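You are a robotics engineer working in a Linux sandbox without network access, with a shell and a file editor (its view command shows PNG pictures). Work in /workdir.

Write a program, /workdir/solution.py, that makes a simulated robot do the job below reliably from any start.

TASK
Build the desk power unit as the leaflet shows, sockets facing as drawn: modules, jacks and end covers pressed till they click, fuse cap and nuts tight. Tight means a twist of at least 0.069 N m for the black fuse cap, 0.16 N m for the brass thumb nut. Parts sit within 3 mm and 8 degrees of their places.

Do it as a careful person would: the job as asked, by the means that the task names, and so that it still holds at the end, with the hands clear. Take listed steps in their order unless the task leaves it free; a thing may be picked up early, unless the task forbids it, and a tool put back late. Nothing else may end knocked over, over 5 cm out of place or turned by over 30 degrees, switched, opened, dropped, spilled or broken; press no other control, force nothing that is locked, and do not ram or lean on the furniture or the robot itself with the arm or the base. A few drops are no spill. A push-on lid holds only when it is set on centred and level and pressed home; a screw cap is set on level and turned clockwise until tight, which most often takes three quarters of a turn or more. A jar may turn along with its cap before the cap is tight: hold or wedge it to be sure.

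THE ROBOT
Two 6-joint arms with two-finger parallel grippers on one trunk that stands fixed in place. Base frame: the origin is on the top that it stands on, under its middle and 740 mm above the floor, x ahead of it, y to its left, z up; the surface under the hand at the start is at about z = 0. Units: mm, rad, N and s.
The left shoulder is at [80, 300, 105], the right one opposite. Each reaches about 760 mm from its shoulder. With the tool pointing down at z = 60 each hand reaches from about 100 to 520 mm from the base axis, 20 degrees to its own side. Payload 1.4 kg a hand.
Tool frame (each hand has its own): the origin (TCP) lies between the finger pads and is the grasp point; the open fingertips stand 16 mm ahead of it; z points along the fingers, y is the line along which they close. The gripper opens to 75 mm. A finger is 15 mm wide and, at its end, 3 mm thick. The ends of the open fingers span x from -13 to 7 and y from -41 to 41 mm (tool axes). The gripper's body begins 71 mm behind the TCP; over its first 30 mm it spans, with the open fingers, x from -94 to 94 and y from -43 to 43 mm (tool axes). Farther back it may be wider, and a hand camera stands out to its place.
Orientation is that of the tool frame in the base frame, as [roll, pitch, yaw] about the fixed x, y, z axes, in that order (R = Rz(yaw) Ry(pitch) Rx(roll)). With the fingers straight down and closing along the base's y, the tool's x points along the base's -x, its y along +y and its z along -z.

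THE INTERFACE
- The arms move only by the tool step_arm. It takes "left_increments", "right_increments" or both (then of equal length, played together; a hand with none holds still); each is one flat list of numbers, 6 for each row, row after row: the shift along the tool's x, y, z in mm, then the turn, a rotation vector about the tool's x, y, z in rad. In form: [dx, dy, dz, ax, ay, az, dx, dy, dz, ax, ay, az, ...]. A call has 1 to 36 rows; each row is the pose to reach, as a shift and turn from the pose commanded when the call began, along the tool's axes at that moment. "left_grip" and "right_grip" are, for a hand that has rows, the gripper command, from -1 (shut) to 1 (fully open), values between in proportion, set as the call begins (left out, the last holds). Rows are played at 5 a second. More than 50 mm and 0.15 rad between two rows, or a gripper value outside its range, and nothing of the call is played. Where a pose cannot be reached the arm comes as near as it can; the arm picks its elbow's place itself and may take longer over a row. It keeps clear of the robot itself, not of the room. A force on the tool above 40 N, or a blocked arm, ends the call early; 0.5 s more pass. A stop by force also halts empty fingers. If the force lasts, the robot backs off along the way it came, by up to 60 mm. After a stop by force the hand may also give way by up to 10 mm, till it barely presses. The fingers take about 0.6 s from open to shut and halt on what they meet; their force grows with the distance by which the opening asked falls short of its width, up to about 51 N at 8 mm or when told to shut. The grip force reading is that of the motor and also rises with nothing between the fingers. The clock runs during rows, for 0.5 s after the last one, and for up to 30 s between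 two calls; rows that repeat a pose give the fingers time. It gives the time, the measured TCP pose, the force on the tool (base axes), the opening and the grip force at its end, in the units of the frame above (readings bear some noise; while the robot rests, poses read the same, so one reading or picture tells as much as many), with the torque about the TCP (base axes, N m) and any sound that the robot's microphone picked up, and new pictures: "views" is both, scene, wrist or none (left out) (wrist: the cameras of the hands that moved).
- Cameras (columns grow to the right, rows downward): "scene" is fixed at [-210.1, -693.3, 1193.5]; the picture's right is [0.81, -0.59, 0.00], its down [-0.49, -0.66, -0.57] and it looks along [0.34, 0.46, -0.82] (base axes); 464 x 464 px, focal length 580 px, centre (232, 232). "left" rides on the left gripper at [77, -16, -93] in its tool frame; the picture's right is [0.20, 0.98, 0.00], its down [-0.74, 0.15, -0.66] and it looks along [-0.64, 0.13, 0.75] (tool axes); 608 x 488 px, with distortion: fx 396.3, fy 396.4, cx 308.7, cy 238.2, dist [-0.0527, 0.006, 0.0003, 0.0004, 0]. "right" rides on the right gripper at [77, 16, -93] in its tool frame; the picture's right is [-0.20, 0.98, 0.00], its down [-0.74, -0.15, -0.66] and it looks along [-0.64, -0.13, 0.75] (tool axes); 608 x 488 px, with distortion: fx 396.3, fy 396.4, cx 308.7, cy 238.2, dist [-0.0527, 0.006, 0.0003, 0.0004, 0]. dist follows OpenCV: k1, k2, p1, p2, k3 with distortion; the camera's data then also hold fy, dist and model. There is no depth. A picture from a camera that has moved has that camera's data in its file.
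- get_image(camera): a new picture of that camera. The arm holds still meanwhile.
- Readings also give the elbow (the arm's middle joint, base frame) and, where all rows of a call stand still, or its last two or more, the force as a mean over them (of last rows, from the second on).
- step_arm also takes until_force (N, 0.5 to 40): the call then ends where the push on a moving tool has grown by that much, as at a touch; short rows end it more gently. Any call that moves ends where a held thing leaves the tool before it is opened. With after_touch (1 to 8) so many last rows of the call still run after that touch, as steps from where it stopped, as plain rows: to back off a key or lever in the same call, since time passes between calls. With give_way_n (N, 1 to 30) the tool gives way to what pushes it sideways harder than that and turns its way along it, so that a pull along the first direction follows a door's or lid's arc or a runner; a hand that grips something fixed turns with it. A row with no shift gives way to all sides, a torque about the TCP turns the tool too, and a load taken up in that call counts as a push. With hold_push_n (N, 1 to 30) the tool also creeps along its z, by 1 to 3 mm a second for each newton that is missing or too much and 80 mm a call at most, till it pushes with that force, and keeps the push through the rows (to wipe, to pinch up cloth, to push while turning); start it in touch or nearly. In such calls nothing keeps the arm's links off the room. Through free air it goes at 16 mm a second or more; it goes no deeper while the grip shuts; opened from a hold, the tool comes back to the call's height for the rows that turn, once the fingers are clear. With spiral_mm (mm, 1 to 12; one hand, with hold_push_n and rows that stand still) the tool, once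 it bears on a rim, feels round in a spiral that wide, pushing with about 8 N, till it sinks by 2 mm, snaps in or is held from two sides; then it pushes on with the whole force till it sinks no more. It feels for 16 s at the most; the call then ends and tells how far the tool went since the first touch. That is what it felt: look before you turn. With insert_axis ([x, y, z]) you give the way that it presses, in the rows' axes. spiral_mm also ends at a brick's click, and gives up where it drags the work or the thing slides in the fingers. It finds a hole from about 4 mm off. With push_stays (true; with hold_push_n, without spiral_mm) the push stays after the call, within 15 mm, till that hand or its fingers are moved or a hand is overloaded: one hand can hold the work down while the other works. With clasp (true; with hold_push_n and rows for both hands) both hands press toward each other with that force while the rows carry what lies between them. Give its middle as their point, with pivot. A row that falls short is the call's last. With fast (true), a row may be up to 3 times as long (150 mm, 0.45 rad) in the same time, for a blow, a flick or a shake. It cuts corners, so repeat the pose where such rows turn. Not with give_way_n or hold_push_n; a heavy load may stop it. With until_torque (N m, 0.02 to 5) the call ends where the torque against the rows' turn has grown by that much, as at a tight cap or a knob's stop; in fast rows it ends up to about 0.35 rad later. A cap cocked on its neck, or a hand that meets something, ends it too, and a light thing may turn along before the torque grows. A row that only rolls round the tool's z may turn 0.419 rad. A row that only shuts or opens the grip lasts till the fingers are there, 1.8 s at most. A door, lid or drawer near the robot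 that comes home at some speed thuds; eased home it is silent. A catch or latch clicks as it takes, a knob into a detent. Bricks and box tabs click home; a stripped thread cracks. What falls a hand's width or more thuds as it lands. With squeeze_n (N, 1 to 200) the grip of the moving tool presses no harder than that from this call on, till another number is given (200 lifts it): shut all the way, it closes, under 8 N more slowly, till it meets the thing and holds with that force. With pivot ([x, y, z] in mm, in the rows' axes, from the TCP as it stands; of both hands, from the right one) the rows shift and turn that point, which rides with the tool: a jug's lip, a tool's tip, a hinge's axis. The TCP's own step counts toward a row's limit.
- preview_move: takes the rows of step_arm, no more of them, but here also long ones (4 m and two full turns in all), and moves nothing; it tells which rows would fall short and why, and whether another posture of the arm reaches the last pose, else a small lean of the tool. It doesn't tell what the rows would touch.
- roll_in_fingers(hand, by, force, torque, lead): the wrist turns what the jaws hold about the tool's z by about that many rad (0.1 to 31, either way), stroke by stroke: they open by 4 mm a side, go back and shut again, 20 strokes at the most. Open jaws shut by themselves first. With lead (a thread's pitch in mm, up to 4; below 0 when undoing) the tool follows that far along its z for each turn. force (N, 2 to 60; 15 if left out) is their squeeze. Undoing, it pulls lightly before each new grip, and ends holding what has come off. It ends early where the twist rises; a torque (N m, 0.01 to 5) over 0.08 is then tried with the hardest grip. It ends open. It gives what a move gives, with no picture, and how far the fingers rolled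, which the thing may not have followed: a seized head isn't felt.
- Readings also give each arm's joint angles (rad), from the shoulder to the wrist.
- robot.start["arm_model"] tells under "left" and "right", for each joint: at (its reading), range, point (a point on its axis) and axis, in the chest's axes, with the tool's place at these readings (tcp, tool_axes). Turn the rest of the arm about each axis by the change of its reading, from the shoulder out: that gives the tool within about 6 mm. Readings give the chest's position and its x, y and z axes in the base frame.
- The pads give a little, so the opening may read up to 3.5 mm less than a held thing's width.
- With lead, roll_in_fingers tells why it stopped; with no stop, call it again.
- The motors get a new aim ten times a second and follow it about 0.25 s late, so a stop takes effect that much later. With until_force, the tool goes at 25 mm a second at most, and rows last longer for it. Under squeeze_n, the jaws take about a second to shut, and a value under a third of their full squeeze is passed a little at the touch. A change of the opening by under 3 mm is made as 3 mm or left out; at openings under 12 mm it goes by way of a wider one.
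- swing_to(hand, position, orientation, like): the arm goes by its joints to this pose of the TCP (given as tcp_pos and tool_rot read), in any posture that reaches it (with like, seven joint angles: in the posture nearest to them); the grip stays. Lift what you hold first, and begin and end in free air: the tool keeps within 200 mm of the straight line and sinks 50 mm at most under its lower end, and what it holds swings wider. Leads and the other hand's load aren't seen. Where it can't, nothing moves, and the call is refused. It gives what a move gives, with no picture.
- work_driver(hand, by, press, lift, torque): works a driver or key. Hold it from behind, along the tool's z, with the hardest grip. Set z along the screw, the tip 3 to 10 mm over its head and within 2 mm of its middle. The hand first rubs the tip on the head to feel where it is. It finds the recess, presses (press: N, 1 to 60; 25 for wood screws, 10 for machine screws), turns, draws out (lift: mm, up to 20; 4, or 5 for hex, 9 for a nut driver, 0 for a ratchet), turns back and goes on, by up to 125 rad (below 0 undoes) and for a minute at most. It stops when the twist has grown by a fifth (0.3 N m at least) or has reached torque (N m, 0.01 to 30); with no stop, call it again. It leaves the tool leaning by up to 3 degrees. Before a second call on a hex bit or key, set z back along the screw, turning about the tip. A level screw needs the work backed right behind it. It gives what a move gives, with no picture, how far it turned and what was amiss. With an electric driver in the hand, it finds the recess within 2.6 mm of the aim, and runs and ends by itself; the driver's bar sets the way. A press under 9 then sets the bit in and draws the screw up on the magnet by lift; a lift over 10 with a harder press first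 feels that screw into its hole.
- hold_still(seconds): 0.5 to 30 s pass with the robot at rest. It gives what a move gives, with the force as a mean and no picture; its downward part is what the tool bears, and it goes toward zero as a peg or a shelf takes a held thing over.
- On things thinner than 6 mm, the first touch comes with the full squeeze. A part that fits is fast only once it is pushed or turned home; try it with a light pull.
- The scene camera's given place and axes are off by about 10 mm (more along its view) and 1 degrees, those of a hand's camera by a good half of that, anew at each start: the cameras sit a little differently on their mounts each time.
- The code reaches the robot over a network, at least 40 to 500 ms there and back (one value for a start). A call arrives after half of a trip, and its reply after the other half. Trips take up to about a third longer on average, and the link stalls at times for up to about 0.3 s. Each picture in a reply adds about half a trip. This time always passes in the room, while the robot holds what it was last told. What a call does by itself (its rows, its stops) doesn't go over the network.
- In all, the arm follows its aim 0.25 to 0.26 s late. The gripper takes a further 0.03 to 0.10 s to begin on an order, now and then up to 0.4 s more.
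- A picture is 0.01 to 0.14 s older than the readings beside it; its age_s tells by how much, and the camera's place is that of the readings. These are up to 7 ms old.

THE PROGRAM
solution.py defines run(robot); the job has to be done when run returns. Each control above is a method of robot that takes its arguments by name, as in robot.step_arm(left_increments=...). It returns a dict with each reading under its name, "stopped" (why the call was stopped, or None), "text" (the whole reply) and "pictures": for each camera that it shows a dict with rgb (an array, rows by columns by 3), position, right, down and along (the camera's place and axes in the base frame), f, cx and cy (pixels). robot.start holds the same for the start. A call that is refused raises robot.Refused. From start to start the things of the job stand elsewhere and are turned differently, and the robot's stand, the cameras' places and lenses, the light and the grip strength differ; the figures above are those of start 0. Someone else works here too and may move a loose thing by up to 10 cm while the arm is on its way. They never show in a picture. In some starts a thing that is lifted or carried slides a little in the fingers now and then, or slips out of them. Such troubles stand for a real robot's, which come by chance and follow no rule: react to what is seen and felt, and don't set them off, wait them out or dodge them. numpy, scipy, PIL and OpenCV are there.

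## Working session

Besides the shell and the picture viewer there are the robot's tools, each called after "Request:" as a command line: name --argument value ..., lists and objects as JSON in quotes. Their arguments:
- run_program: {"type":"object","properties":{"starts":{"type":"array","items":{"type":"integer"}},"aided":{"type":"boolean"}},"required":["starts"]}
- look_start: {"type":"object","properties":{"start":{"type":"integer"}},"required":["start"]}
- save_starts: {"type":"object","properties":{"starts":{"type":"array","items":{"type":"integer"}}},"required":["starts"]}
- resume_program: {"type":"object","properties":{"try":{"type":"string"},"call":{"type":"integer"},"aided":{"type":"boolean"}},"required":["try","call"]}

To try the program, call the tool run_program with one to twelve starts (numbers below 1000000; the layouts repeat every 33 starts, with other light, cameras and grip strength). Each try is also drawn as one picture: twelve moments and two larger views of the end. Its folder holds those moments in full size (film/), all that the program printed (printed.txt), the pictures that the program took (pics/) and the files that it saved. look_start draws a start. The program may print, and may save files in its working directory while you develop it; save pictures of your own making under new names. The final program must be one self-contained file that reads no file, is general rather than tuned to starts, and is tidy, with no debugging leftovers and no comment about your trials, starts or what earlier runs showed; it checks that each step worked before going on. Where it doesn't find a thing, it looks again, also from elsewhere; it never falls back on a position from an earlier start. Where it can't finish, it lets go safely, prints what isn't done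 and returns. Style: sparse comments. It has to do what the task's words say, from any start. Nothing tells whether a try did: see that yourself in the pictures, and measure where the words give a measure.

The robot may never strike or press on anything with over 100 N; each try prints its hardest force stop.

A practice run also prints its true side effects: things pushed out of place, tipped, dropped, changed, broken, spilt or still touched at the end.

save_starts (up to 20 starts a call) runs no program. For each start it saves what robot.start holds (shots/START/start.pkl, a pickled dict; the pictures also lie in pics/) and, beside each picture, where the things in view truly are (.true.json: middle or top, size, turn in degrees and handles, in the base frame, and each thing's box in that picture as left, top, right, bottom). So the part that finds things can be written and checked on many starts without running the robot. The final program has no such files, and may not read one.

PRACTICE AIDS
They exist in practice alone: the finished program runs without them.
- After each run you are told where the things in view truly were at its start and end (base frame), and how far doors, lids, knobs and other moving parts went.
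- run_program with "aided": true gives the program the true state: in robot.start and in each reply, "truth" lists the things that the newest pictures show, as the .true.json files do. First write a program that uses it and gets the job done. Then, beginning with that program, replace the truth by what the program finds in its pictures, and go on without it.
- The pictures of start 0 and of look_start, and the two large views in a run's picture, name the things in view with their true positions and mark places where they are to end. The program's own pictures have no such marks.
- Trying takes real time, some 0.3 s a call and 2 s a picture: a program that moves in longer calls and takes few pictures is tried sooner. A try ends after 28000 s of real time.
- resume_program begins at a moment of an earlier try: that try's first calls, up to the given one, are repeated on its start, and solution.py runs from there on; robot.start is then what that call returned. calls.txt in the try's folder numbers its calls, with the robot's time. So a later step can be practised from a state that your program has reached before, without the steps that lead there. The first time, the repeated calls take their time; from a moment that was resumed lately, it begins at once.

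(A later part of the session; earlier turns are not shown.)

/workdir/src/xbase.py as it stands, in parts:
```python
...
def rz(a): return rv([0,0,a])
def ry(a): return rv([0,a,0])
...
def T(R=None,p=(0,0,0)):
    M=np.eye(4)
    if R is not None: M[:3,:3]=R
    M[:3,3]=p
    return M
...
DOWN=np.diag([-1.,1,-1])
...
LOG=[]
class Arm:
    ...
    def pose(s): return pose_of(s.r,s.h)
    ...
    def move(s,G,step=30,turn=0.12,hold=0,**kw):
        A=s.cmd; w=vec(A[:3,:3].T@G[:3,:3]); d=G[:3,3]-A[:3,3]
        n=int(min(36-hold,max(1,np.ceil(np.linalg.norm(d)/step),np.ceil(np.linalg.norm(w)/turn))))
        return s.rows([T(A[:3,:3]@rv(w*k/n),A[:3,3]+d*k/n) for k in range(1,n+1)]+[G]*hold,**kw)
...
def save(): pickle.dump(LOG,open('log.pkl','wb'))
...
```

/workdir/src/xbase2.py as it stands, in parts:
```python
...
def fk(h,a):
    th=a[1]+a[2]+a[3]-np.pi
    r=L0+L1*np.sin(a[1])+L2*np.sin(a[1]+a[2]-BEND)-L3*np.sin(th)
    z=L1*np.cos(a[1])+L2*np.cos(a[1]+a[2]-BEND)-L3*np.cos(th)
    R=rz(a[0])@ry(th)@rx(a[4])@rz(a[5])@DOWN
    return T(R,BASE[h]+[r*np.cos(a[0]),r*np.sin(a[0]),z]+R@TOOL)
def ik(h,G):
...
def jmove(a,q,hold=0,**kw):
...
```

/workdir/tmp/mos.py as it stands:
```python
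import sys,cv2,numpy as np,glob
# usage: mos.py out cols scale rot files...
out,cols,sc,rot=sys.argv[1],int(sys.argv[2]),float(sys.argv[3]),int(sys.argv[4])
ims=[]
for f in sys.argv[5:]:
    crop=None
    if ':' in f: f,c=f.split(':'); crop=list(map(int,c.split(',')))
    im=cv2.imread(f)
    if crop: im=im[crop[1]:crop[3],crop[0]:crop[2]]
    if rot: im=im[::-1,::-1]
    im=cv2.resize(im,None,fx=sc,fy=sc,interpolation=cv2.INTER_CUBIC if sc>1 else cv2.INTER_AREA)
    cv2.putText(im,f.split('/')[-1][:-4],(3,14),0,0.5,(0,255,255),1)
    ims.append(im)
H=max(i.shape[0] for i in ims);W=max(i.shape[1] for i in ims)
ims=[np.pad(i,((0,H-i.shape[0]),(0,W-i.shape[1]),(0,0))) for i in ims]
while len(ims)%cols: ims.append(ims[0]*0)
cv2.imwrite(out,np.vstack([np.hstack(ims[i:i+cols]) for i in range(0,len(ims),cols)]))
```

Request:
run_program --starts '[11]'

```text
start 11: the program ran to its end; ended at 70 s after 66 calls; force stops 0; side effects: none; picture: runs/006_start11/film.png
truly, at the start (base frame, mm): cartridge fuse middle [423.0, -176.0, 21.0], turned -93.0 degrees; fascia frame middle [379.0, 162.0, 9.0], turned -88.0 degrees; black switch module middle [182.0, 231.0, 11.0], turned -127.0 degrees; yellow fuse module middle [245.0, 518.0, 23.0], turned -102.0 degrees; white socket module middle [188.0, 445.0, 20.0], turned -125.0 degrees; white socket module middle [371.0, 426.0, 20.0], turned -74.0 degrees; white socket module middle [298.0, 433.0, 20.0], turned -89.0 degrees; red socket module middle [555.0, 457.0, 20.0], turned 127.0 degrees; grey charger module middle [334.0, 549.0, 11.0], turned -65.0 degrees; black data module middle [209.0, -192.0, 20.0], turned -52.0 degrees; blue number module middle [302.0, -279.0, 11.0], turned -104.0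 degrees; blue data jack middle [70.0, 91.0, 7.0], turned -47.0 degrees; green data jack middle [476.0, -202.0, 7.0], turned -179.0 degrees; orange data jack middle [464.0, 37.0, 7.0], turned -38.0 degrees; purple data jack middle [513.0, -145.0, 7.0], turned -148.0 degrees; black fuse cap middle [404.0, -245.0, 10.0], turned 79.0 degrees
truly, at the end (base frame, mm): fascia frame middle [379.0, 162.0, 9.0], turned -88.0 degrees; black switch module middle [182.0, 231.0, 11.0], turned -127.0 degrees; yellow fuse module middle [245.0, 518.0, 23.0], turned -102.0 degrees; white socket module middle [188.0, 445.0, 20.0], turned -125.0 degrees; white socket module middle [371.0, 426.0, 20.0], turned -74.0 degrees; white socket module middle [298.0, 433.0, 20.0], turned -89.0 degrees; red socket module middle [555.0, 457.0, 20.0], turned 127.0 degrees; grey charger module middle [334.0, 549.0, 11.0], turned -65.0 degrees; blue number module middle [302.0, -279.0, 11.0], turned -104.0 degrees; blue data jack middle [70.0, 91.0, 7.0], turned -47.0 degrees; green data jack middle [476.0, -202.0, 7.0], turned -179.0 degrees; orange data jack middle [464.0, 37.0, 7.0], turned -38.0 degrees; purple data jack middle [513.0, -145.0, 7.0], turned -148.0 degrees; black fuse cap middle [404.0, -245.0, 10.0], turned 79.0 degrees; brass thumb nut middle [396.0, -93.0, 7.0], turned 125.0 degrees; black end cover middle [395.0, 485.0, 20.0], turned -80.0 degrees
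all-12 [ 5.9 -0.5  0.1 -0.4 -0.9 -1.2] [-0.5  1.6  0.1] [5.0, 0.6, 1.3] 40.5 0.68
small-16 [ 2.1  1.4  2.4 -0.5  1.5 -1.4] [-0.8  0.8 -0.9] [-3.2, -0.7, -1.1] 41.3 0.56
small-20 [ 0.2  3.1 -2.   3.7  5.1  1.7] [-0.6  0.7 -0.3] [1.8, 0.8, 0.5] 42.1 0.6
small-24 [ 2.2 -3.5  6.5 -2.3  0.9 -1. ] [-1.3  0.5 -0.5] [4.3, 2.5, 0.4] 42.8 0.56
small-28 [0.8 1.  1.8 0.7 3.7 1.7] [-0.8  0.6 -0.7] [-1.2, -0.5, -1.7] 43.6 0.58
small-32 [ 0.1 -3.2  6.3 -3.4  4.3  4.9] [-1.   0.3 -0.6] [-1.6, -0.7, -2.1] 44.5 0.59
small-36 [ 1.2  1.2 -0.9  2.1  4.5  5.2] [-0.6  0.8 -0.1] [-2.1, 0.5, -2.2] 45.2 0.7
small-40 [0.5 0.7 0.2 2.1 4.8 3.4] [-0.8  0.6 -0.2] [2.7, 1.1, 1.0] 46.0 0.57
small-36 [ 1.7 -1.1  3.3 -1.7  1.  -1.2] [-0.6  0.6 -0.5] [5.1, 0.6, 1.5] 46.9 0.6
small-32 [-0.1 -6.3  9.1 -7.9 -0.2 -0.7] [-0.4 -0.1 -0.5] [2.0, 0.0, 1.3] 47.6 0.56
small-28 [-1.2  1.1 -3.4  3.7  0.6 -1.2] [ 0.1 -0.2  0.5] [-2.7, -1.4, -0.6] 48.4 0.53
small-24 [ 1.6 -1.7 -0.9  0.6 -3.7 -5.3] [0.1 0.1 0.7] [-1.9, -0.7, -0.7] 49.1 0.5
small-20 [ 3.1  0.8 -1.6  1.5 -4.3 -4.1] [-0.   0.4  0.1] [-2.4, -0.7, -1.4] 49.9 0.51
small-16 [-0.1 -5.6  8.4 -5.5 -2.8 -2. ] [-0.7 -0.6 -0.5] [2.7, 0.2, 0.5] 50.7 0.68
small-12 [ 2.6 -2.5  1.2  0.5 -4.1 -2.9] [-0.5  0.1  0.4] [-1.5, -1.2, -1.7] 51.4 0.52
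small-8 [-2.  -1.1  2.7 -3.3  3.3  0.5] [ 0.1 -0.  -0.3] [2.0, -0.7, 0.3] 52.2 0.53
small-4 [ 1.2 -0.6  1.4 -3.5 -2.5 -3.7] [ 0.5  0.2 -0.3] [2.1, -0.2, 2.1] 53.0 0.53
small0 [-0.5 -1.8  3.5 -3.1 -2.1 -5.1] [-0.  -0.3 -0.4] [-4.4, -0.9, -2.0] 53.7 0.56
75.0 0.1
60.0 0.0
45.0 0.0
30.0 0.2
15.0 0.0
0.0 44.3
time_s: 69.9
left_tcp_pos: [329.8, 298.9, 118.7]
left_tool_rot: [-3.136, 0.0, 3.142]
left_wrist_force: [0.0, 0.3, -0.7]
left_mean force: [0.93, 0.06, 0.03]
left_moment: [-0.02, -0.03, 0.01]
left_finger_gap: 75.0
left_gripper_force: 0.0
left_joint angles: [0.0, 0.157, 0.0, 1.679, 1.304, 1.566, 0.002]
left_elbow: [121.1, 300.0, 365.9]
right_tcp_pos: [129.7, -521.1, 45.2]
right_tool_rot: [-3.141, -0.002, 1.744]
right_wrist_force: [-0.1, 0.3, -0.1]
right_mean force: [0.11, 0.04, -0.17]
right_moment: [0.02, 0.01, -0.01]
right_finger_gap: 0.0
right_gripper_force: 44.3
right_joint angles: [-1.288, 0.066, 0.0, 2.08, 0.997, 1.571, 0.11]
right_elbow: [70.0, -335.9, 367.9]
right joints allow a turn about the tool's z of: [2.094, -2.269]
chest position: [0.0, -0.0, 105.2]
chest axes: [[1.0, 0.0, 0.0], [0.0, 1.0, 0.0], [0.0, 0.0, 1.0]]
{'stopped': None, 'text': 'every row is in reach', 'every row is in reach': '', 'pictures': {}}
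```

```bash
cd /workdir; d=$(ls -d runs/* | tail -1); cut -c1-200 $d/printed.txt | head -62; python3 tmp/mos.py tmp/m.png 3 1 1 $(ls $d/pics/*right.png | tail -6)
```

```text
swing [ 1.8 -1.9  0.2 -5.3  0.4 -5.4]
q [ 2.2 -5.5  4.3 -1.8  0.3 -5.8] [-0.4  1.1  0.5] [-0.7, -0.2, 1.6] 2.5 0.87
all0.08 [-0.5 -4.7  1.9 -1.5 -0.2 -0.9] [-0.1 -0.1  0.6] [-1.4, -0.7, 1.2] 3.6 0.89
all0 [ 4.6  1.3 -2.1  3.1  0.9 -1. ] [0.3 1.5 0.2] [4.4, -0.5, 1.2] 4.8 0.9
all-0.08 [ 6.8  3.1 -1.4  4.  -0.   0.2] [ 0.5  2.2 -0.6] [0.1, 0.4, -1.7] 6.0 0.83
all0 [-0.7 -4.8  2.8 -2.9 -2.2 -2.9] [-0.2 -0.4  0.6] [5.0, -2.0, 0.6] 7.1 0.94
rest [-1.  -4.7  3.1 -3.3 -2.2 -2.6] [-0.2 -0.5  0.5] [1.3, -2.0, 0.9] 7.9 0.46
rest [-0.8 -5.1  3.6 -3.4 -2.2 -2.8] [-0.3 -0.4  0.5] [1.5, -0.8, 0.6] 10.7 1.71
small-4 [-1.9  0.3  0.2  3.1  0.8  2.3] [-0.9 -0.2 -0. ] [0.1, 0.0, -0.6] 11.4 0.55
small-8 [-0.9 -0.4  3.3  0.4  5.5  4.3] [-0.7  0.7 -0.7] [0.4, -0.3, -0.2] 12.2 0.63
small-12 [ 2.6 -0.1  3.   0.3  0.6  3.7] [-0.5  0.9 -0.6] [-1.6, 0.7, -2.2] 13.0 0.5
small-16 [ 0.1  4.6 -2.3  2.2  3.6  4.1] [ 0.3  0.4 -0.7] [2.5, -0.5, 0.2] 13.7 0.5
small-20 [ 1.3 -2.3  4.6 -3.2 -2.1  1.8] [-0.4  0.1 -0.5] [3.2, -1.0, 1.4] 14.5 0.51
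small-24 [-0.7  2.  -1.7  0.1  3.9  2.6] [ 0.5  0.2 -0.2] [5.0, -1.9, 1.1] 15.3 0.51
small-28 [-2.6  1.8 -1.8  2.7  6.3  3.4] [-0.1  0.2 -0.1] [0.2, 0.0, -1.6] 16.1 0.52
small-32 [1.7 1.2 0.7 1.9 0.6 2. ] [-0.4  0.7 -0.5] [2.5, -0.2, -0.1] 16.8 0.54
small-36 [-0.3  1.2  3.  -1.   3.9  4.6] [-0.3  0.5 -1.1] [2.2, 0.5, 0.6] 17.6 0.66
small-40 [-0.7 -0.8  3.7 -2.5  2.2  3.7] [-0.3  0.1 -0.7] [4.7, -0.3, 0.0] 18.4 0.52
small-36 [ 1.  -2.4  2.6 -2.5 -2.4 -1.6] [-0.1 -0.   0.1] [-0.3, -0.3, 0.9] 19.1 0.54
small-32 [ 0.4  1.5 -0.8 -0.  -4.1 -1.7] [ 0.  -0.5 -0.2] [1.3, -0.6, 1.3] 19.9 0.54
small-28 [-0.8 -3.9  4.6 -5.  -1.5 -3.5] [-0.1 -0.3 -0. ] [1.4, -1.5, 1.5] 20.6 0.54
small-24 [ 0.9  3.9 -3.7  2.2 -4.6 -5.9] [ 0.2 -0.3 -0.1] [-2.8, 0.8, -1.2] 21.4 0.52
small-20 [-1.1 -3.4  4.5 -3.8 -2.1 -6.9] [-0.5 -0.2 -0.2] [1.8, -1.8, 0.9] 22.2 0.54
small-16 [ 0.7 -4.9  7.1 -6.8 -6.5 -3.5] [-0.4 -0.6 -0.3] [1.0, -0.8, 1.4] 22.9 0.71
small-12 [-1.5 -0.9  1.3 -2.8 -1.1 -4.2] [ 0.1 -0.5 -0.1] [0.0, -0.3, 1.3] 23.7 0.55
small-8 [-0.1 -0.4  2.6 -5.2 -5.3 -3.6] [ 0.3 -0.9 -0.6] [0.1, -0.2, 0.3] 24.5 0.53
small-4 [-2.5  1.3 -0.9  0.5 -1.5 -0.1] [-0.2 -0.9 -0.1] [-1.0, 0.3, 2.0] 25.2 0.55
small0 [-0.1 -1.6  2.4 -2.5 -5.3 -3.5] [-0.3 -0.7 -0.1] [1.1, -0.8, 1.5] 26.0 0.57
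swing [-1.1  0.3 -1.6  1.2  3.6 -2.5]
q [ 2.2 -3.1  2.2  2.3  2.1 -0.6] [-1.4  0.6  0.5] [-5.2, -1.9, -1.7] 29.6 0.92
all0.08 [ 1.  -2.8  0.6 -0.1 -2.6 -3.6] [-0.  -0.1  0.5] [-3.2, -2.7, -1.5] 30.8 0.87
all0 [ 0.8  2.5  2.9 -0.4 -2.2  3.8] [-0.6 -0.5 -1.3] [-4.9, -1.1, -1.3] 32.0 0.71
all-0.08 [ 0.9  0.7  5.3 -4.1  1.   5.2] [-0.3  0.2 -1.6] [3.6, -0.4, 0.9] 33.3 0.81
all0 [-0.6 -0.2  2.3 -3.5 -2.1 -3. ] [ 0.4 -0.3 -0.6] [-4.4, -1.9, -2.8] 34.5 1.06
rest [ 0.   1.5 -0.2 -0.8 -1.5 -3.6] [ 0.3  0.  -0.4] [-2.0, -1.9, -0.6] 35.3 0.58
rest [ 0.3  1.6 -0.4 -0.7 -1.5 -1.9] [ 0.3  0.  -0.4] [-1.7, -1.8, -1.1] 38.1 1.79
small-4 [ 0.6  1.4  2.1 -2.5  2.2  1.8] [-0.1  0.4 -0.9] [-0.4, 0.6, -2.2] 38.8 0.57
small-8 [ 0.2 -3.6  5.6 -1.9  4.   2.3] [-1.2  0.3 -0.2] [4.0, 1.3, 0.1] 39.6 0.67
small-12 [ 5.9 -0.5  0.1 -0.4 -0.9 -1.2] [-0.5  1.6  0.1] [5.0, 0.6, 1.3] 40.5 0.68
small-16 [ 2.1  1.4  2.4 -0.5  1.5 -1.4] [-0.8  0.8 -0.9] [-3.2, -0.7, -1.1] 41.3 0.56
small-20 [ 0.2  3.1 -2.   3.7  5.1  1.7] [-0.6  0.7 -0.3] [1.8, 0.8, 0.5] 42.1 0.6
small-24 [ 2.2 -3.5  6.5 -2.3  0.9 -1. ] [-1.3  0.5 -0.5] [4.3, 2.5, 0.4] 42.8 0.56
small-28 [0.8 1.  1.8 0.7 3.7 1.7] [-0.8  0.6 -0.7] [-1.2, -0.5, -1.7] 43.6 0.58
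small-32 [ 0.1 -3.2  6.3 -3.4  4.3  4.9] [-1.   0.3 -0.6] [-1.6, -0.7, -2.1] 44.5 0.59
small-36 [ 1.2  1.2 -0.9  2.1  4.5  5.2] [-0.6  0.8 -0.1] [-2.1, 0.5, -2.2] 45.2 0.7
small-40 [0.5 0.7 0.2 2.1 4.8 3.4] [-0.8  0.6 -0.2] [2.7, 1.1, 1.0] 46.0 0.57
small-36 [ 1.7 -1.1  3.3 -1.7  1.  -1.2] [-0.6  0.6 -0.5] [5.1, 0.6, 1.5] 46.9 0.6
small-32 [-0.1 -6.3  9.1 -7.9 -0.2 -0.7] [-0.4 -0.1 -0.5] [2.0, 0.0, 1.3] 47.6 0.56
small-28 [-1.2  1.1 -3.4  3.7  0.6 -1.2] [ 0.1 -0.2  0.5] [-2.7, -1.4, -0.6] 48.4 0.53
small-24 [ 1.6 -1.7 -0.9  0.6 -3.7 -5.3] [0.1 0.1 0.7] [-1.9, -0.7, -0.7] 49.1 0.5
small-20 [ 3.1  0.8 -1.6  1.5 -4.3 -4.1] [-0.   0.4  0.1] [-2.4, -0.7, -1.4] 49.9 0.51
small-16 [-0.1 -5.6  8.4 -5.5 -2.8 -2. ] [-0.7 -0.6 -0.5] [2.7, 0.2, 0.5] 50.7 0.68
small-12 [ 2.6 -2.5  1.2  0.5 -4.1 -2.9] [-0.5  0.1  0.4] [-1.5, -1.2, -1.7] 51.4 0.52
small-8 [-2.  -1.1  2.7 -3.3  3.3  0.5] [ 0.1 -0.  -0.3] [2.0, -0.7, 0.3] 52.2 0.53
small-4 [ 1.2 -0.6  1.4 -3.5 -2.5 -3.7] [ 0.5  0.2 -0.3] [2.1, -0.2, 2.1] 53.0 0.53
small0 [-0.5 -1.8  3.5 -3.1 -2.1 -5.1] [-0.  -0.3 -0.4] [-4.4, -0.9, -2.0] 53.7 0.56
75.0 0.1
60.0 0.0
45.0 0.0
30.0 0.2
15.0 0.0
0.0 44.3
```

View /workdir/tmp/m.png

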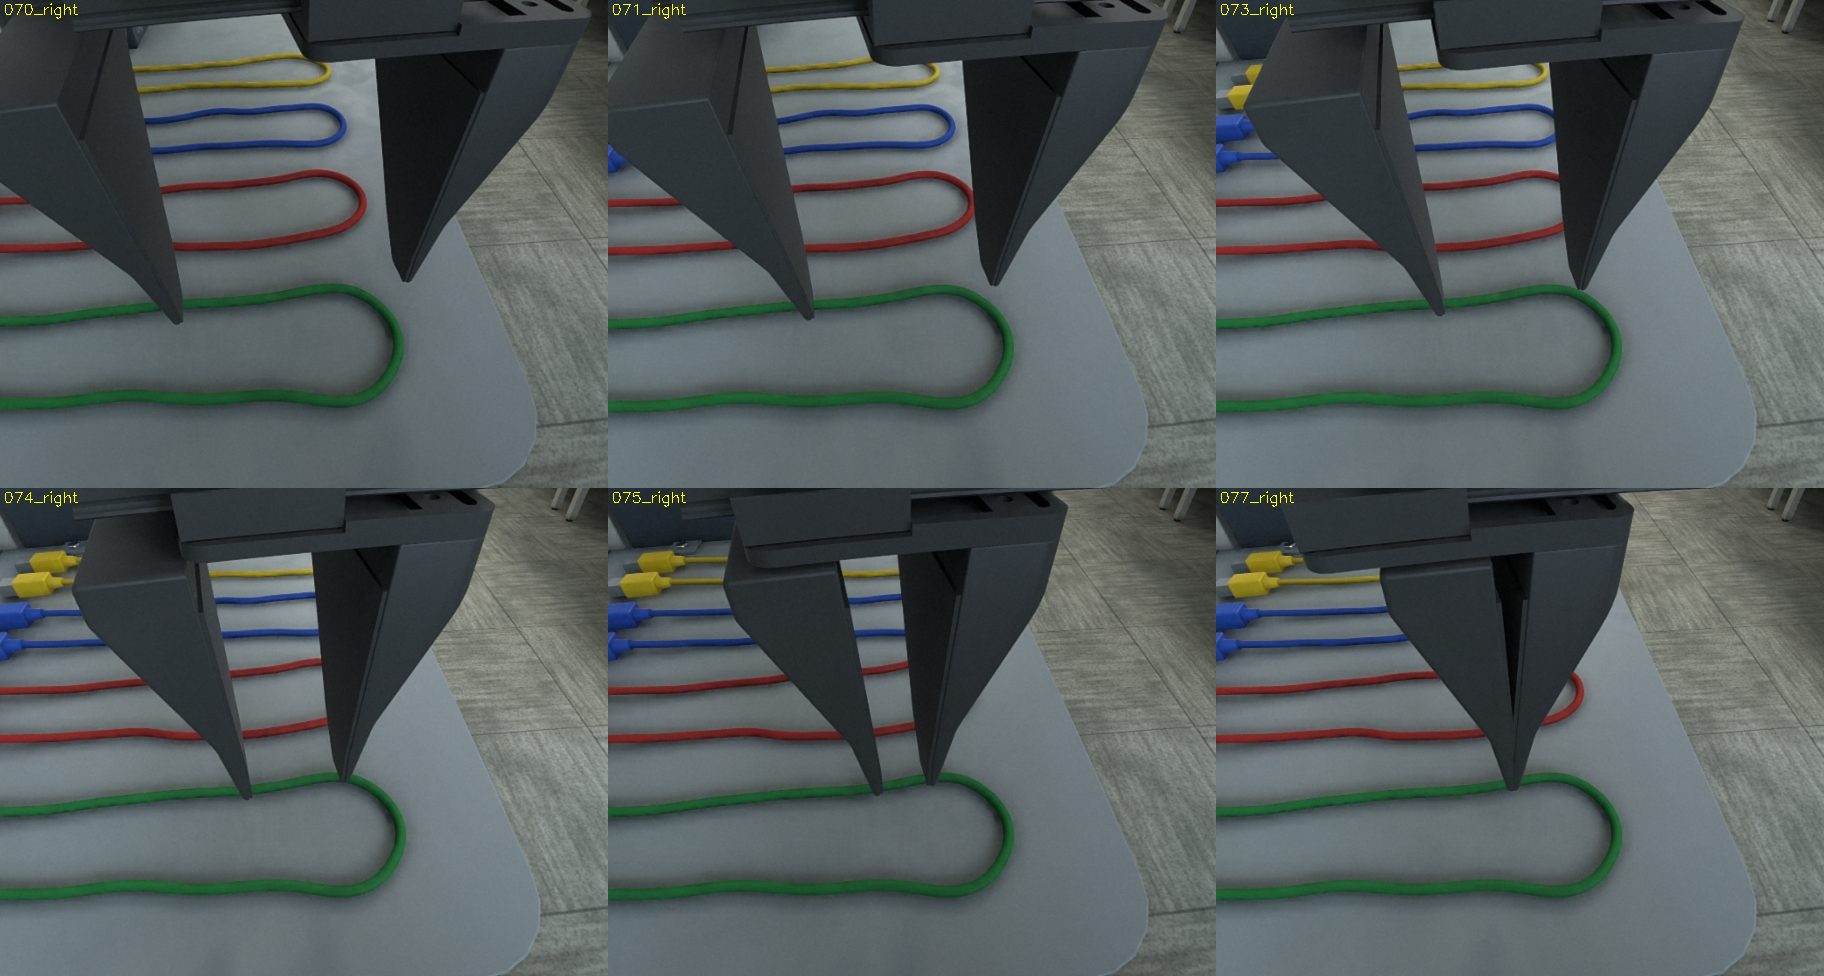

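```bash
cd /workdir && cat > src/x1.py <<'E'

HP=np.array([[x,y*s,z] for s in(1,-1) for x,y,z in[(7,41,16),(-13,41,16),(-94,60,-71),(20,65,-71),(95,30,-90),(75,30,-85),(-80,30,-170)]])
def run(robot):
    np.set_printoptions(precision=1,suppress=True,linewidth=200)
    A={h:Arm(robot,h) for h in('left','right')}
    tr=robot.start['truth']
    fr=[o for o in tr if o['name']=='fascia frame'][0]; fc=np.array(fr['centre'])
    LOG.append(dict(tag='start',r=robot.start))
    def safe(h,G):
        P=HP@G[:3,:3].T+G[:3,3]
        if P[:,2].min()<58: return False
        near=np.abs(P[:,1]-(fc[1]-40))<270
        if (P[near,0]>fc[0]+150+.57*P[near,2]).any(): return False
        if P[:,1].max()>fc[1]+600 or P[:,0].max()>fc[0]+330: return False
        if np.hypot(P[:,0]-60,np.abs(P[:,1])-300).min()<110 or np.hypot(P[:,0],P[:,1]).min()<100: return False
        return ik(h,G)[1]>.06
    try:
        for h,s in(('left',1),('right',-1)):
            a=A[h];a.cmd=a.pose.copy();home=ik(h,T(rz(s*.5)@DOWN,[300,400*s,125]))[0]
            for g in(0,35,75): a.move(a.cmd,hold=4,grip=g,views='wrist',tag=f'grip{g}')
            seen=set();tg=[]
            for o in tr+EXTRA.get(round(fc[1]),[]):
                if o['name'] in seen or 'fascia' in o['name'] or s*(o['centre'][1]-fc[1]*.5)<0: continue
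                seen.add(o['name']);tg.append((o['name'],np.array(o['centre'],float),2 if 'jack' in o['name'] else 3))
            tg+=[('house',fc+[-85,s*y,10],3) for y in(215,150,70,0)]+[('frame',fc+[0,s*190,5],2)]
            for name,c,n in tg:
                C=[]
                for yaw in np.arange(-3.1,3.1,.2):
                    for tilt in(-25,0,20):
                        R=rz(yaw)@ry(-np.radians(tilt))@DOWN
                        for d in(140,160,190,230):
                            G=T(R,c-R@(a.mount@[0,-.17*d,d,1])[:3])
                            if safe(h,G): C.append((G,(G@a.mount)[:3,3]-c,d));break
                got=[]
                for k in range(min(n,len(C))):
                    sc=[(min([np.linalg.norm(v/d-w) for w in got]) if got else abs(v[1])/d)-d/300 for G,v,d in C]
                    G,v,d=C[int(np.argmax(sc))];got.append(v/d)
                    q0=ik(h,a.cmd)[0];q=ik(h,G)[0]
                    if not all((HP@(M:=fk(h,q0+(q-q0)*t))[:3,:3].T+M[:3,3])[:,2].min()>52 for t in np.linspace(0,1,20)):
                        m=(q+q0)/2;m[1]-=.15;m[2]-=.1;jmove(a,m)
                    r=jmove(a,q,views='wrist',tag=name,hold=1)
                    if r['stopped']: print(name,r['stopped']);return
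            jmove(a,home)
    finally: save()
EXTRA={0:[dict(name='cover1',centre=[514,349,9]),dict(name='yellow fuse module',centre=[135,414,11])],162:[dict(name='cover1',centre=[395,485,20])]}
E
cat src/xbase.py src/xbase2.py src/x1.py > solution.py
```

```text
(no output)
```

Request:
run_program --starts '[0,11,17]' --aided true

```text
start 0: the program ran to its end; ended at 293 s after 75 calls; force stops 0; side effects: none; picture: runs/007_start0/film.png
truly, at the start (base frame, mm): cartridge fuse middle [472.0, -238.0, 21.0], turned -91.0 degrees; fascia frame middle [376.0, 0.0, 9.0], turned -91.0 degrees; black switch module middle [479.0, 264.0, 11.0], turned -90.0 degrees; white socket module middle [253.0, 318.0, 20.0], turned -103.0 degrees; white socket module middle [358.0, 303.0, 20.0], turned -104.0 degrees; white socket module middle [345.0, 383.0, 20.0], turned -95.0 degrees; red socket module middle [474.0, 52.0, 20.0], turned -62.0 degrees; grey charger module middle [289.0, 504.0, 11.0], turned 1.0 degrees; black data module middle [315.0, -392.0, 20.0], turned -72.0 degrees; blue number module middle [624.0, -284.0, 11.0], turned 178.0 degrees; blue data jack middle [291.0, -300.0, 7.0], turned -26.0 degrees; green data jack middle [236.0, -412.0, 7.0], turned 172.0 degrees; orange data jack middle [419.0, -474.0, 7.0], turned 120.0 degrees; purple data jack middle [387.0, -279.0, 7.0], turned 28.0 degrees; black fuse cap middle [476.0, -430.0, 10.0], turned -59.0 degrees; brass thumb nut middle [546.0, -319.0, 7.0], turned -98.0 degrees
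truly, at the end (base frame, mm): fascia frame middle [376.0, 0.0, 9.0], turned -91.0 degrees; black switch module middle [479.0, 264.0, 11.0], turned -90.0 degrees; yellow fuse module middle [135.0, 414.0, 11.0], turned -166.0 degrees; white socket module middle [253.0, 318.0, 20.0], turned -103.0 degrees; white socket module middle [358.0, 303.0, 20.0], turned -104.0 degrees; white socket module middle [345.0, 383.0, 20.0], turned -95.0 degrees; red socket module middle [474.0, 52.0, 20.0], turned -62.0 degrees; grey charger module middle [289.0, 504.0, 11.0], turned 1.0 degrees; black data module middle [315.0, -392.0, 20.0], turned -72.0 degrees; blue number module middle [624.0, -284.0, 11.0], turned 178.0 degrees; blue data jack middle [291.0, -300.0, 7.0], turned -26.0 degrees; green data jack middle [236.0, -412.0, 7.0], turned 172.0 degrees; orange data jack middle [419.0, -474.0, 7.0], turned 120.0 degrees; purple data jack middle [387.0, -279.0, 7.0], turned 28.0 degrees; black fuse cap middle [476.0, -430.0, 10.0], turned -59.0 degrees; brass thumb nut middle [546.0, -319.0, 7.0], turned -98.0 degrees

start 11: the program ran to its end; ended at 286 s after 76 calls; force stops 0; side effects: none; picture: runs/007_start11/film.png
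truly, at the start (base frame, mm): cartridge fuse middle [423.0, -176.0, 21.0], turned -93.0 degrees; fascia frame middle [379.0, 162.0, 9.0], turned -88.0 degrees; black switch module middle [182.0, 231.0, 11.0], turned -127.0 degrees; yellow fuse module middle [245.0, 518.0, 23.0], turned -102.0 degrees; white socket module middle [188.0, 445.0, 20.0], turned -125.0 degrees; white socket module middle [371.0, 426.0, 20.0], turned -74.0 degrees; white socket module middle [298.0, 433.0, 20.0], turned -89.0 degrees; red socket module middle [555.0, 457.0, 20.0], turned 127.0 degrees; grey charger module middle [334.0, 549.0, 11.0], turned -65.0 degrees; black data module middle [209.0, -192.0, 20.0], turned -52.0 degrees; blue number module middle [302.0, -279.0, 11.0], turned -104.0 degrees; blue data jack middle [70.0, 91.0, 7.0], turned -47.0 degrees; green data jack middle [476.0, -202.0, 7.0], turned -179.0 degrees; orange data jack middle [464.0, 37.0, 7.0], turned -38.0 degrees; purple data jack middle [513.0, -145.0, 7.0], turned -148.0 degrees; black fuse cap middle [404.0, -245.0, 10.0], turned 79.0 degrees
truly, at the end (base frame, mm): cartridge fuse middle [423.0, -176.0, 21.0], turned -93.0 degrees; fascia frame middle [379.0, 162.0, 9.0], turned -88.0 degrees; black switch module middle [182.0, 231.0, 11.0], turned -127.0 degrees; yellow fuse module middle [245.0, 518.0, 23.0], turned -102.0 degrees; white socket module middle [188.0, 445.0, 20.0], turned -125.0 degrees; white socket module middle [371.0, 426.0, 20.0], turned -74.0 degrees; white socket module middle [297.0, 474.0, 20.0], turned -89.0 degrees; red socket module middle [555.0, 457.0, 20.0], turned 127.0 degrees; grey charger module middle [334.0, 549.0, 11.0], turned -65.0 degrees;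 black data module middle [209.0, -192.0, 20.0], turned -52.0 degrees; blue number module middle [302.0, -279.0, 11.0], turned -104.0 degrees; blue data jack middle [70.0, 91.0, 7.0], turned -47.0 degrees; green data jack middle [476.0, -202.0, 7.0], turned -179.0 degrees; orange data jack middle [464.0, 37.0, 7.0], turned -38.0 degrees; purple data jack middle [513.0, -145.0, 7.0], turned -148.0 degrees; black fuse cap middle [404.0, -245.0, 10.0], turned 79.0 degrees

start 17: the program ran to its end; ended at 263 s after 68 calls; force stops 0; side effects: none; picture: runs/007_start17/film.png
truly, at the start (base frame, mm): cartridge fuse middle [484.0, -204.0, 21.0], turned -87.0 degrees; fascia frame middle [426.0, 57.0, 9.0], turned -87.0 degrees; black switch module middle [189.0, 293.0, 11.0], turned -160.0 degrees; yellow fuse module middle [189.0, 364.0, 23.0], turned -114.0 degrees; white socket module middle [246.0, 461.0, 20.0], turned -118.0 degrees; white socket module middle [362.0, 346.0, 20.0], turned -83.0 degrees; white socket module middle [359.0, 441.0, 20.0], turned -82.0 degrees; red socket module middle [473.0, 330.0, 20.0], turned -85.0 degrees; grey charger module middle [456.0, 474.0, 20.0], turned -97.0 degrees; black data module middle [516.0, -352.0, 20.0], turned 26.0 degrees; blue number module middle [395.0, -440.0, 11.0], turned -172.0 degrees; blue data jack middle [74.0, -139.0, 7.0], turned 49.0 degrees; green data jack middle [430.0, -238.0, 7.0], turned -151.0 degrees; orange data jack middle [327.0, -306.0, 7.0], turned 172.0 degrees; purple data jack middle [501.0, 66.0, 7.0], turned -13.0 degrees; black fuse cap middle [235.0, -277.0, 10.0], turned -139.0 degrees
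truly, at the end (base frame, mm): fascia frame middle [426.0, 57.0, 9.0], turned -87.0 degrees; black switch module middle [189.0, 293.0, 11.0], turned -160.0 degrees; yellow fuse module middle [189.0, 364.0, 23.0], turned -114.0 degrees; white socket module middle [246.0, 461.0, 20.0], turned -118.0 degrees; white socket module middle [362.0, 346.0, 20.0], turned -83.0 degrees; white socket module middle [359.0, 441.0, 20.0], turned -82.0 degrees; red socket module middle [473.0, 330.0, 20.0], turned -85.0 degrees; grey charger module middle [456.0, 474.0, 20.0], turned -97.0 degrees; black data module middle [516.0, -352.0, 20.0], turned 26.0 degrees; blue number module middle [395.0, -440.0, 11.0], turned -172.0 degrees; blue data jack middle [74.0, -139.0, 7.0], turned 49.0 degrees; orange data jack middle [327.0, -306.0, 7.0], turned 172.0 degrees; purple data jack middle [501.0, 66.0, 7.0], turned -13.0 degrees; black fuse cap middle [235.0, -277.0, 10.0], turned -139.0 degrees; brass thumb nut middle [302.0, -219.0, 7.0], turned -129.0 degrees; black end cover middle [506.0, 402.0, 20.0], turned -125.0 degrees
```

```bash
cd /workdir; ls runs; df -h . | tail -1; cat > tmp/ls.py <<'E'
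import pickle,sys,cv2,os
d=sys.argv[1];o=sys.argv[2];os.makedirs(o,exist_ok=True)
L=pickle.load(open(d+'/log.pkl','rb'))
s=''
for i,e in enumerate(L):
    if e['tag']=='start': continue
    for h,p in e['r']['pictures'].items():
        cv2.imwrite(f'{o}/{i}.png',p['rgb'][...,::-1]);s+=f"{i}:{e['tag']}, "
print(s)
E
for d in runs/*_start{0,11,17}; do n=$(basename $d); if [ ${n:0:3} -gt 006 ]; then python3 tmp/ls.py $d tmp/s${n#*start}; fi; done
```

```text
002_start1
004_start0
005_start0
006_start11
007_start0
007_start11
007_start17
/dev/vda        252G  1.9G   80G   3% /
1:grip0, 2:grip35, 3:grip75, 4:black switch module, 5:black switch module, 6:black switch module, 7:white socket module, 8:white socket module, 9:white socket module, 10:red socket module, 11:red socket module, 12:red socket module, 13:grey charger module, 14:grey charger module, 15:grey charger module, 16:cover1, 17:cover1, 18:cover1, 19:house, 20:house, 21:house, 22:house, 23:house, 24:house, 25:house, 26:house, 27:house, 28:house, 29:house, 30:house, 31:frame, 32:frame, 34:grip0, 35:grip35, 36:grip75, 37:cartridge fuse, 38:cartridge fuse, 39:cartridge fuse, 40:black data module, 41:black data module, 43:black data module, 44:blue number module, 45:blue number module, 46:blue number module, 47:blue data jack, 48:blue data jack, 49:green data jack, 50:green data jack, 51:orange data jack, 52:orange data jack, 53:purple data jack, 54:purple data jack, 55:black fuse cap, 56:black fuse cap, 57:black fuse cap, 58:brass thumb nut, 59:brass thumb nut, 60:brass thumb nut, 61:house, 62:house, 63:house, 64:house, 65:house, 66:house, 67:house, 68:house, 69:house, 70:house, 71:house, 72:house, 73:frame, 74:frame, 
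1:grip0, 2:grip35, 3:grip75, 4:yellow fuse module, 5:yellow fuse module, 6:yellow fuse module, 7:white socket module, 8:white socket module, 10:white socket module, 11:red socket module, 12:red socket module, 14:red socket module, 15:grey charger module, 16:grey charger module, 17:grey charger module, 19:blue data jack, 20:blue data jack, 21:cover1, 22:cover1, 23:cover1, 24:house, 25:house, 27:house, 28:house, 29:house, 30:house, 31:house, 32:house, 33:house, 34:house, 35:house, 36:house, 37:frame, 38:frame, 40:grip0, 41:grip35, 42:grip75, 43:cartridge fuse, 44:cartridge fuse, 45:cartridge fuse, 46:black data module, 47:black data module, 48:black data module, 49:blue number module, 50:blue number module, 51:blue number module, 52:green data jack, 53:green data jack, 54:orange data jack, 55:orange data jack, 56:purple data jack, 57:purple data jack, 58:black fuse cap, 59:black fuse cap, 60:black fuse cap, 61:house, 62:house, 63:house, 64:house, 65:house, 66:house, 67:house, 68:house, 69:house, 71:house, 72:house, 73:house, 74:frame, 75:frame, 
1:grip0, 2:grip35, 3:grip75, 4:white socket module, 5:white socket module, 7:white socket module, 8:red socket module, 9:red socket module, 10:red socket module, 11:grey charger module, 12:grey charger module, 14:grey charger module, 15:purple data jack, 16:purple data jack, 17:house, 18:house, 19:house, 20:house, 21:house, 22:house, 23:house, 24:house, 25:house, 26:house, 27:house, 28:house, 29:frame, 30:frame, 32:grip0, 33:grip35, 34:grip75, 35:cartridge fuse, 36:cartridge fuse, 37:cartridge fuse, 38:black data module, 39:black data module, 40:black data module, 41:blue number module, 42:blue number module, 43:blue number module, 44:blue data jack, 45:blue data jack, 46:green data jack, 47:green data jack, 48:orange data jack, 49:orange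 data jack, 50:black fuse cap, 51:black fuse cap, 52:black fuse cap, 54:house, 55:house, 56:house, 57:house, 58:house, 59:house, 60:house, 61:house, 62:house, 63:house, 64:house, 65:house, 66:frame, 67:frame, 
```

```bash
cd /workdir && cat > tmp/crop.py <<'E'
import sys,cv2,numpy as np
ims=[]
for f in sys.argv[2:]:
    im=cv2.imread(f'tmp/{f}.png')[70:270,205:405][::-1,::-1]
    im=(255*(im/255.)**.65).astype(np.uint8)
    im=cv2.resize(im,None,fx=1.55,fy=1.55,interpolation=cv2.INTER_CUBIC)
    cv2.putText(im,f,(3,14),0,0.5,(0,255,255),1);ims.append(im)
c=int(sys.argv[1])
while len(ims)%c: ims.append(im*0)
cv2.imwrite('tmp/m.png',np.vstack([np.hstack(ims[i:i+c]) for i in range(0,len(ims),c)]))
E
python3 tmp/crop.py 6 s0/{4,5,6,13,14,15,16,17,18} s11/{4,5,6,21,22,43,46,49,50,52,54,56,58} s0/{58,60}
```

```text
(no output)
```

View /workdir/tmp/m.png

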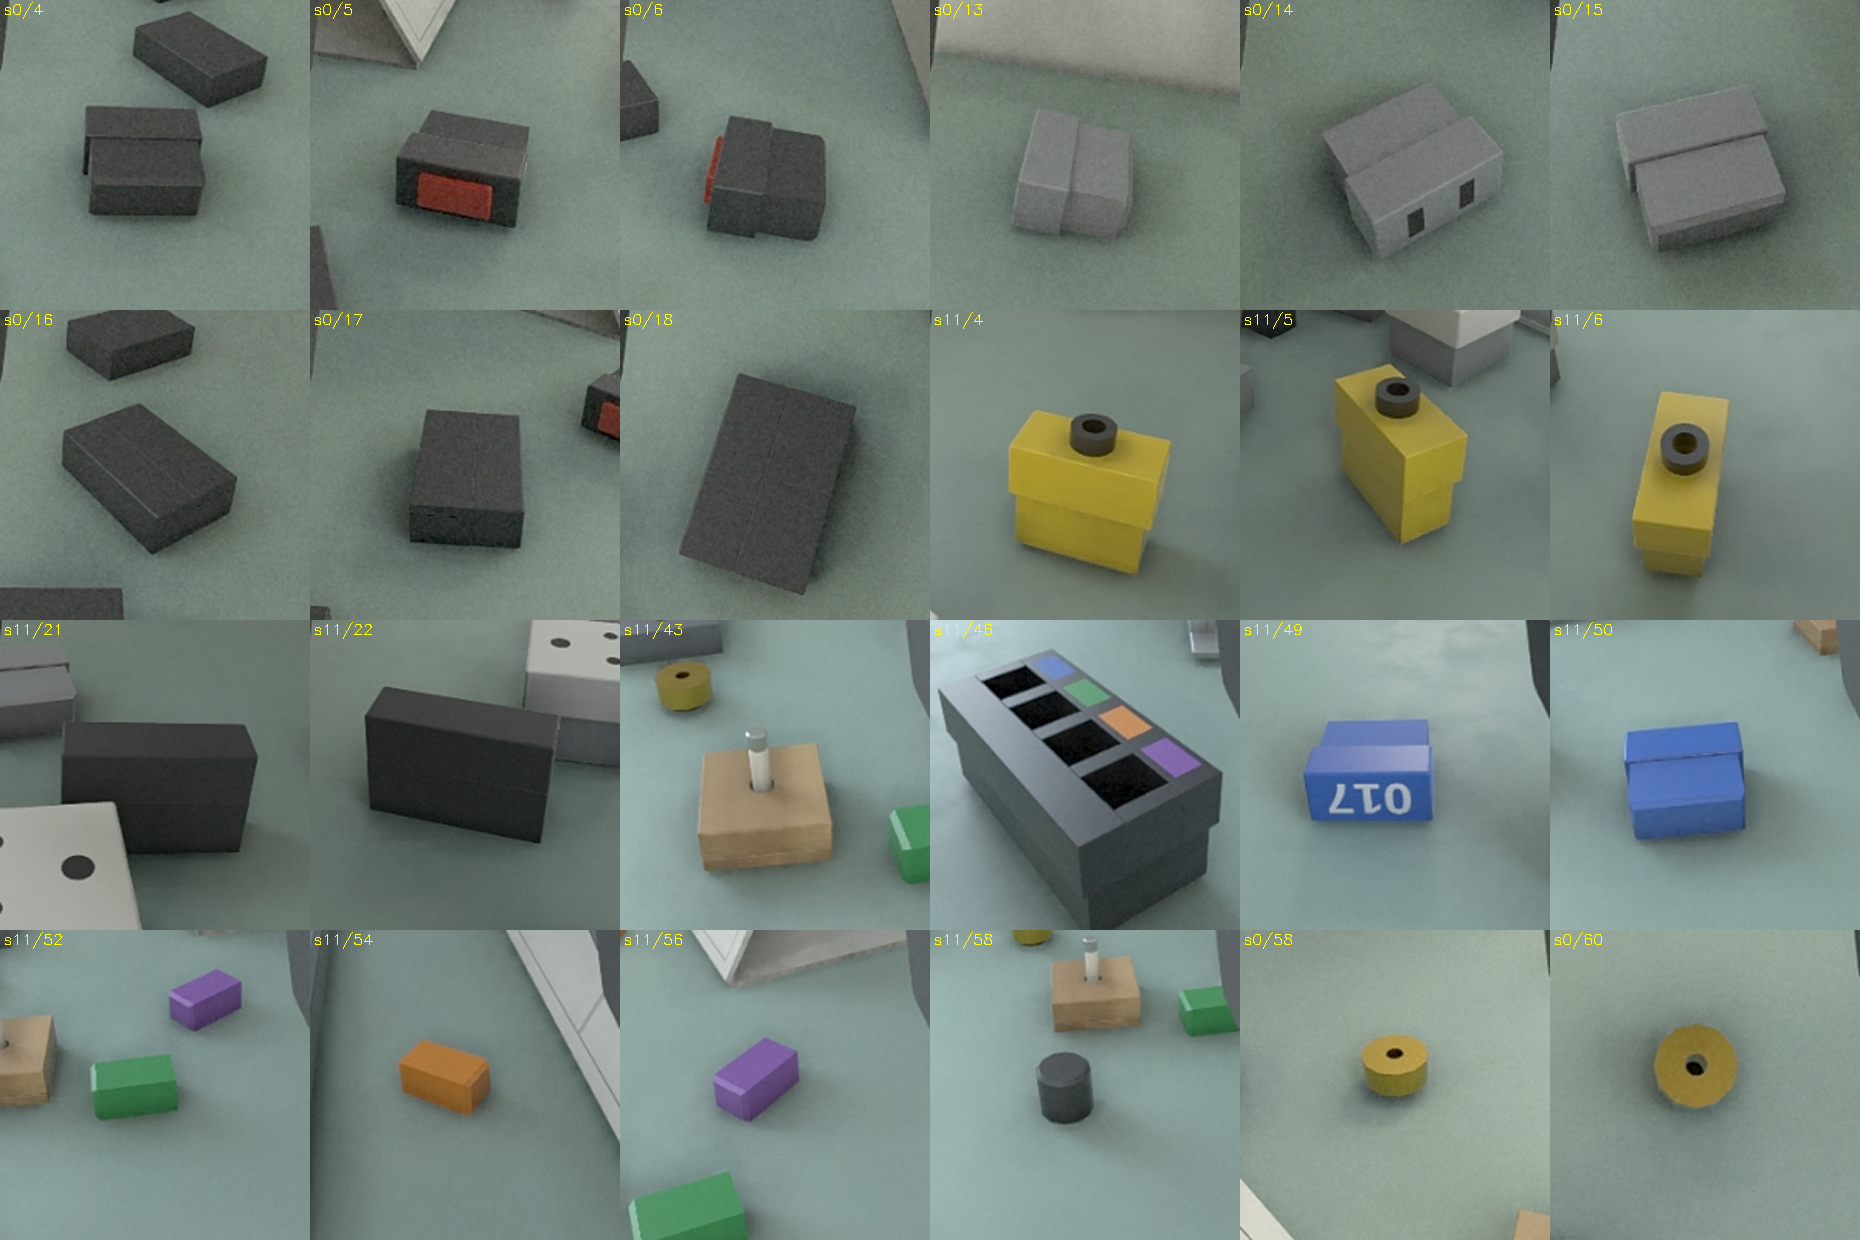

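```bash
cd /workdir && C=:130,10,500,300; python3 tmp/mos.py tmp/m.png 3 1.7 1 tmp/s11/{61,62,63}.png$C tmp/s0/{61,62,63}.png$C tmp/s17/{17,19,29}.png$C
```

```text
(no output)
```

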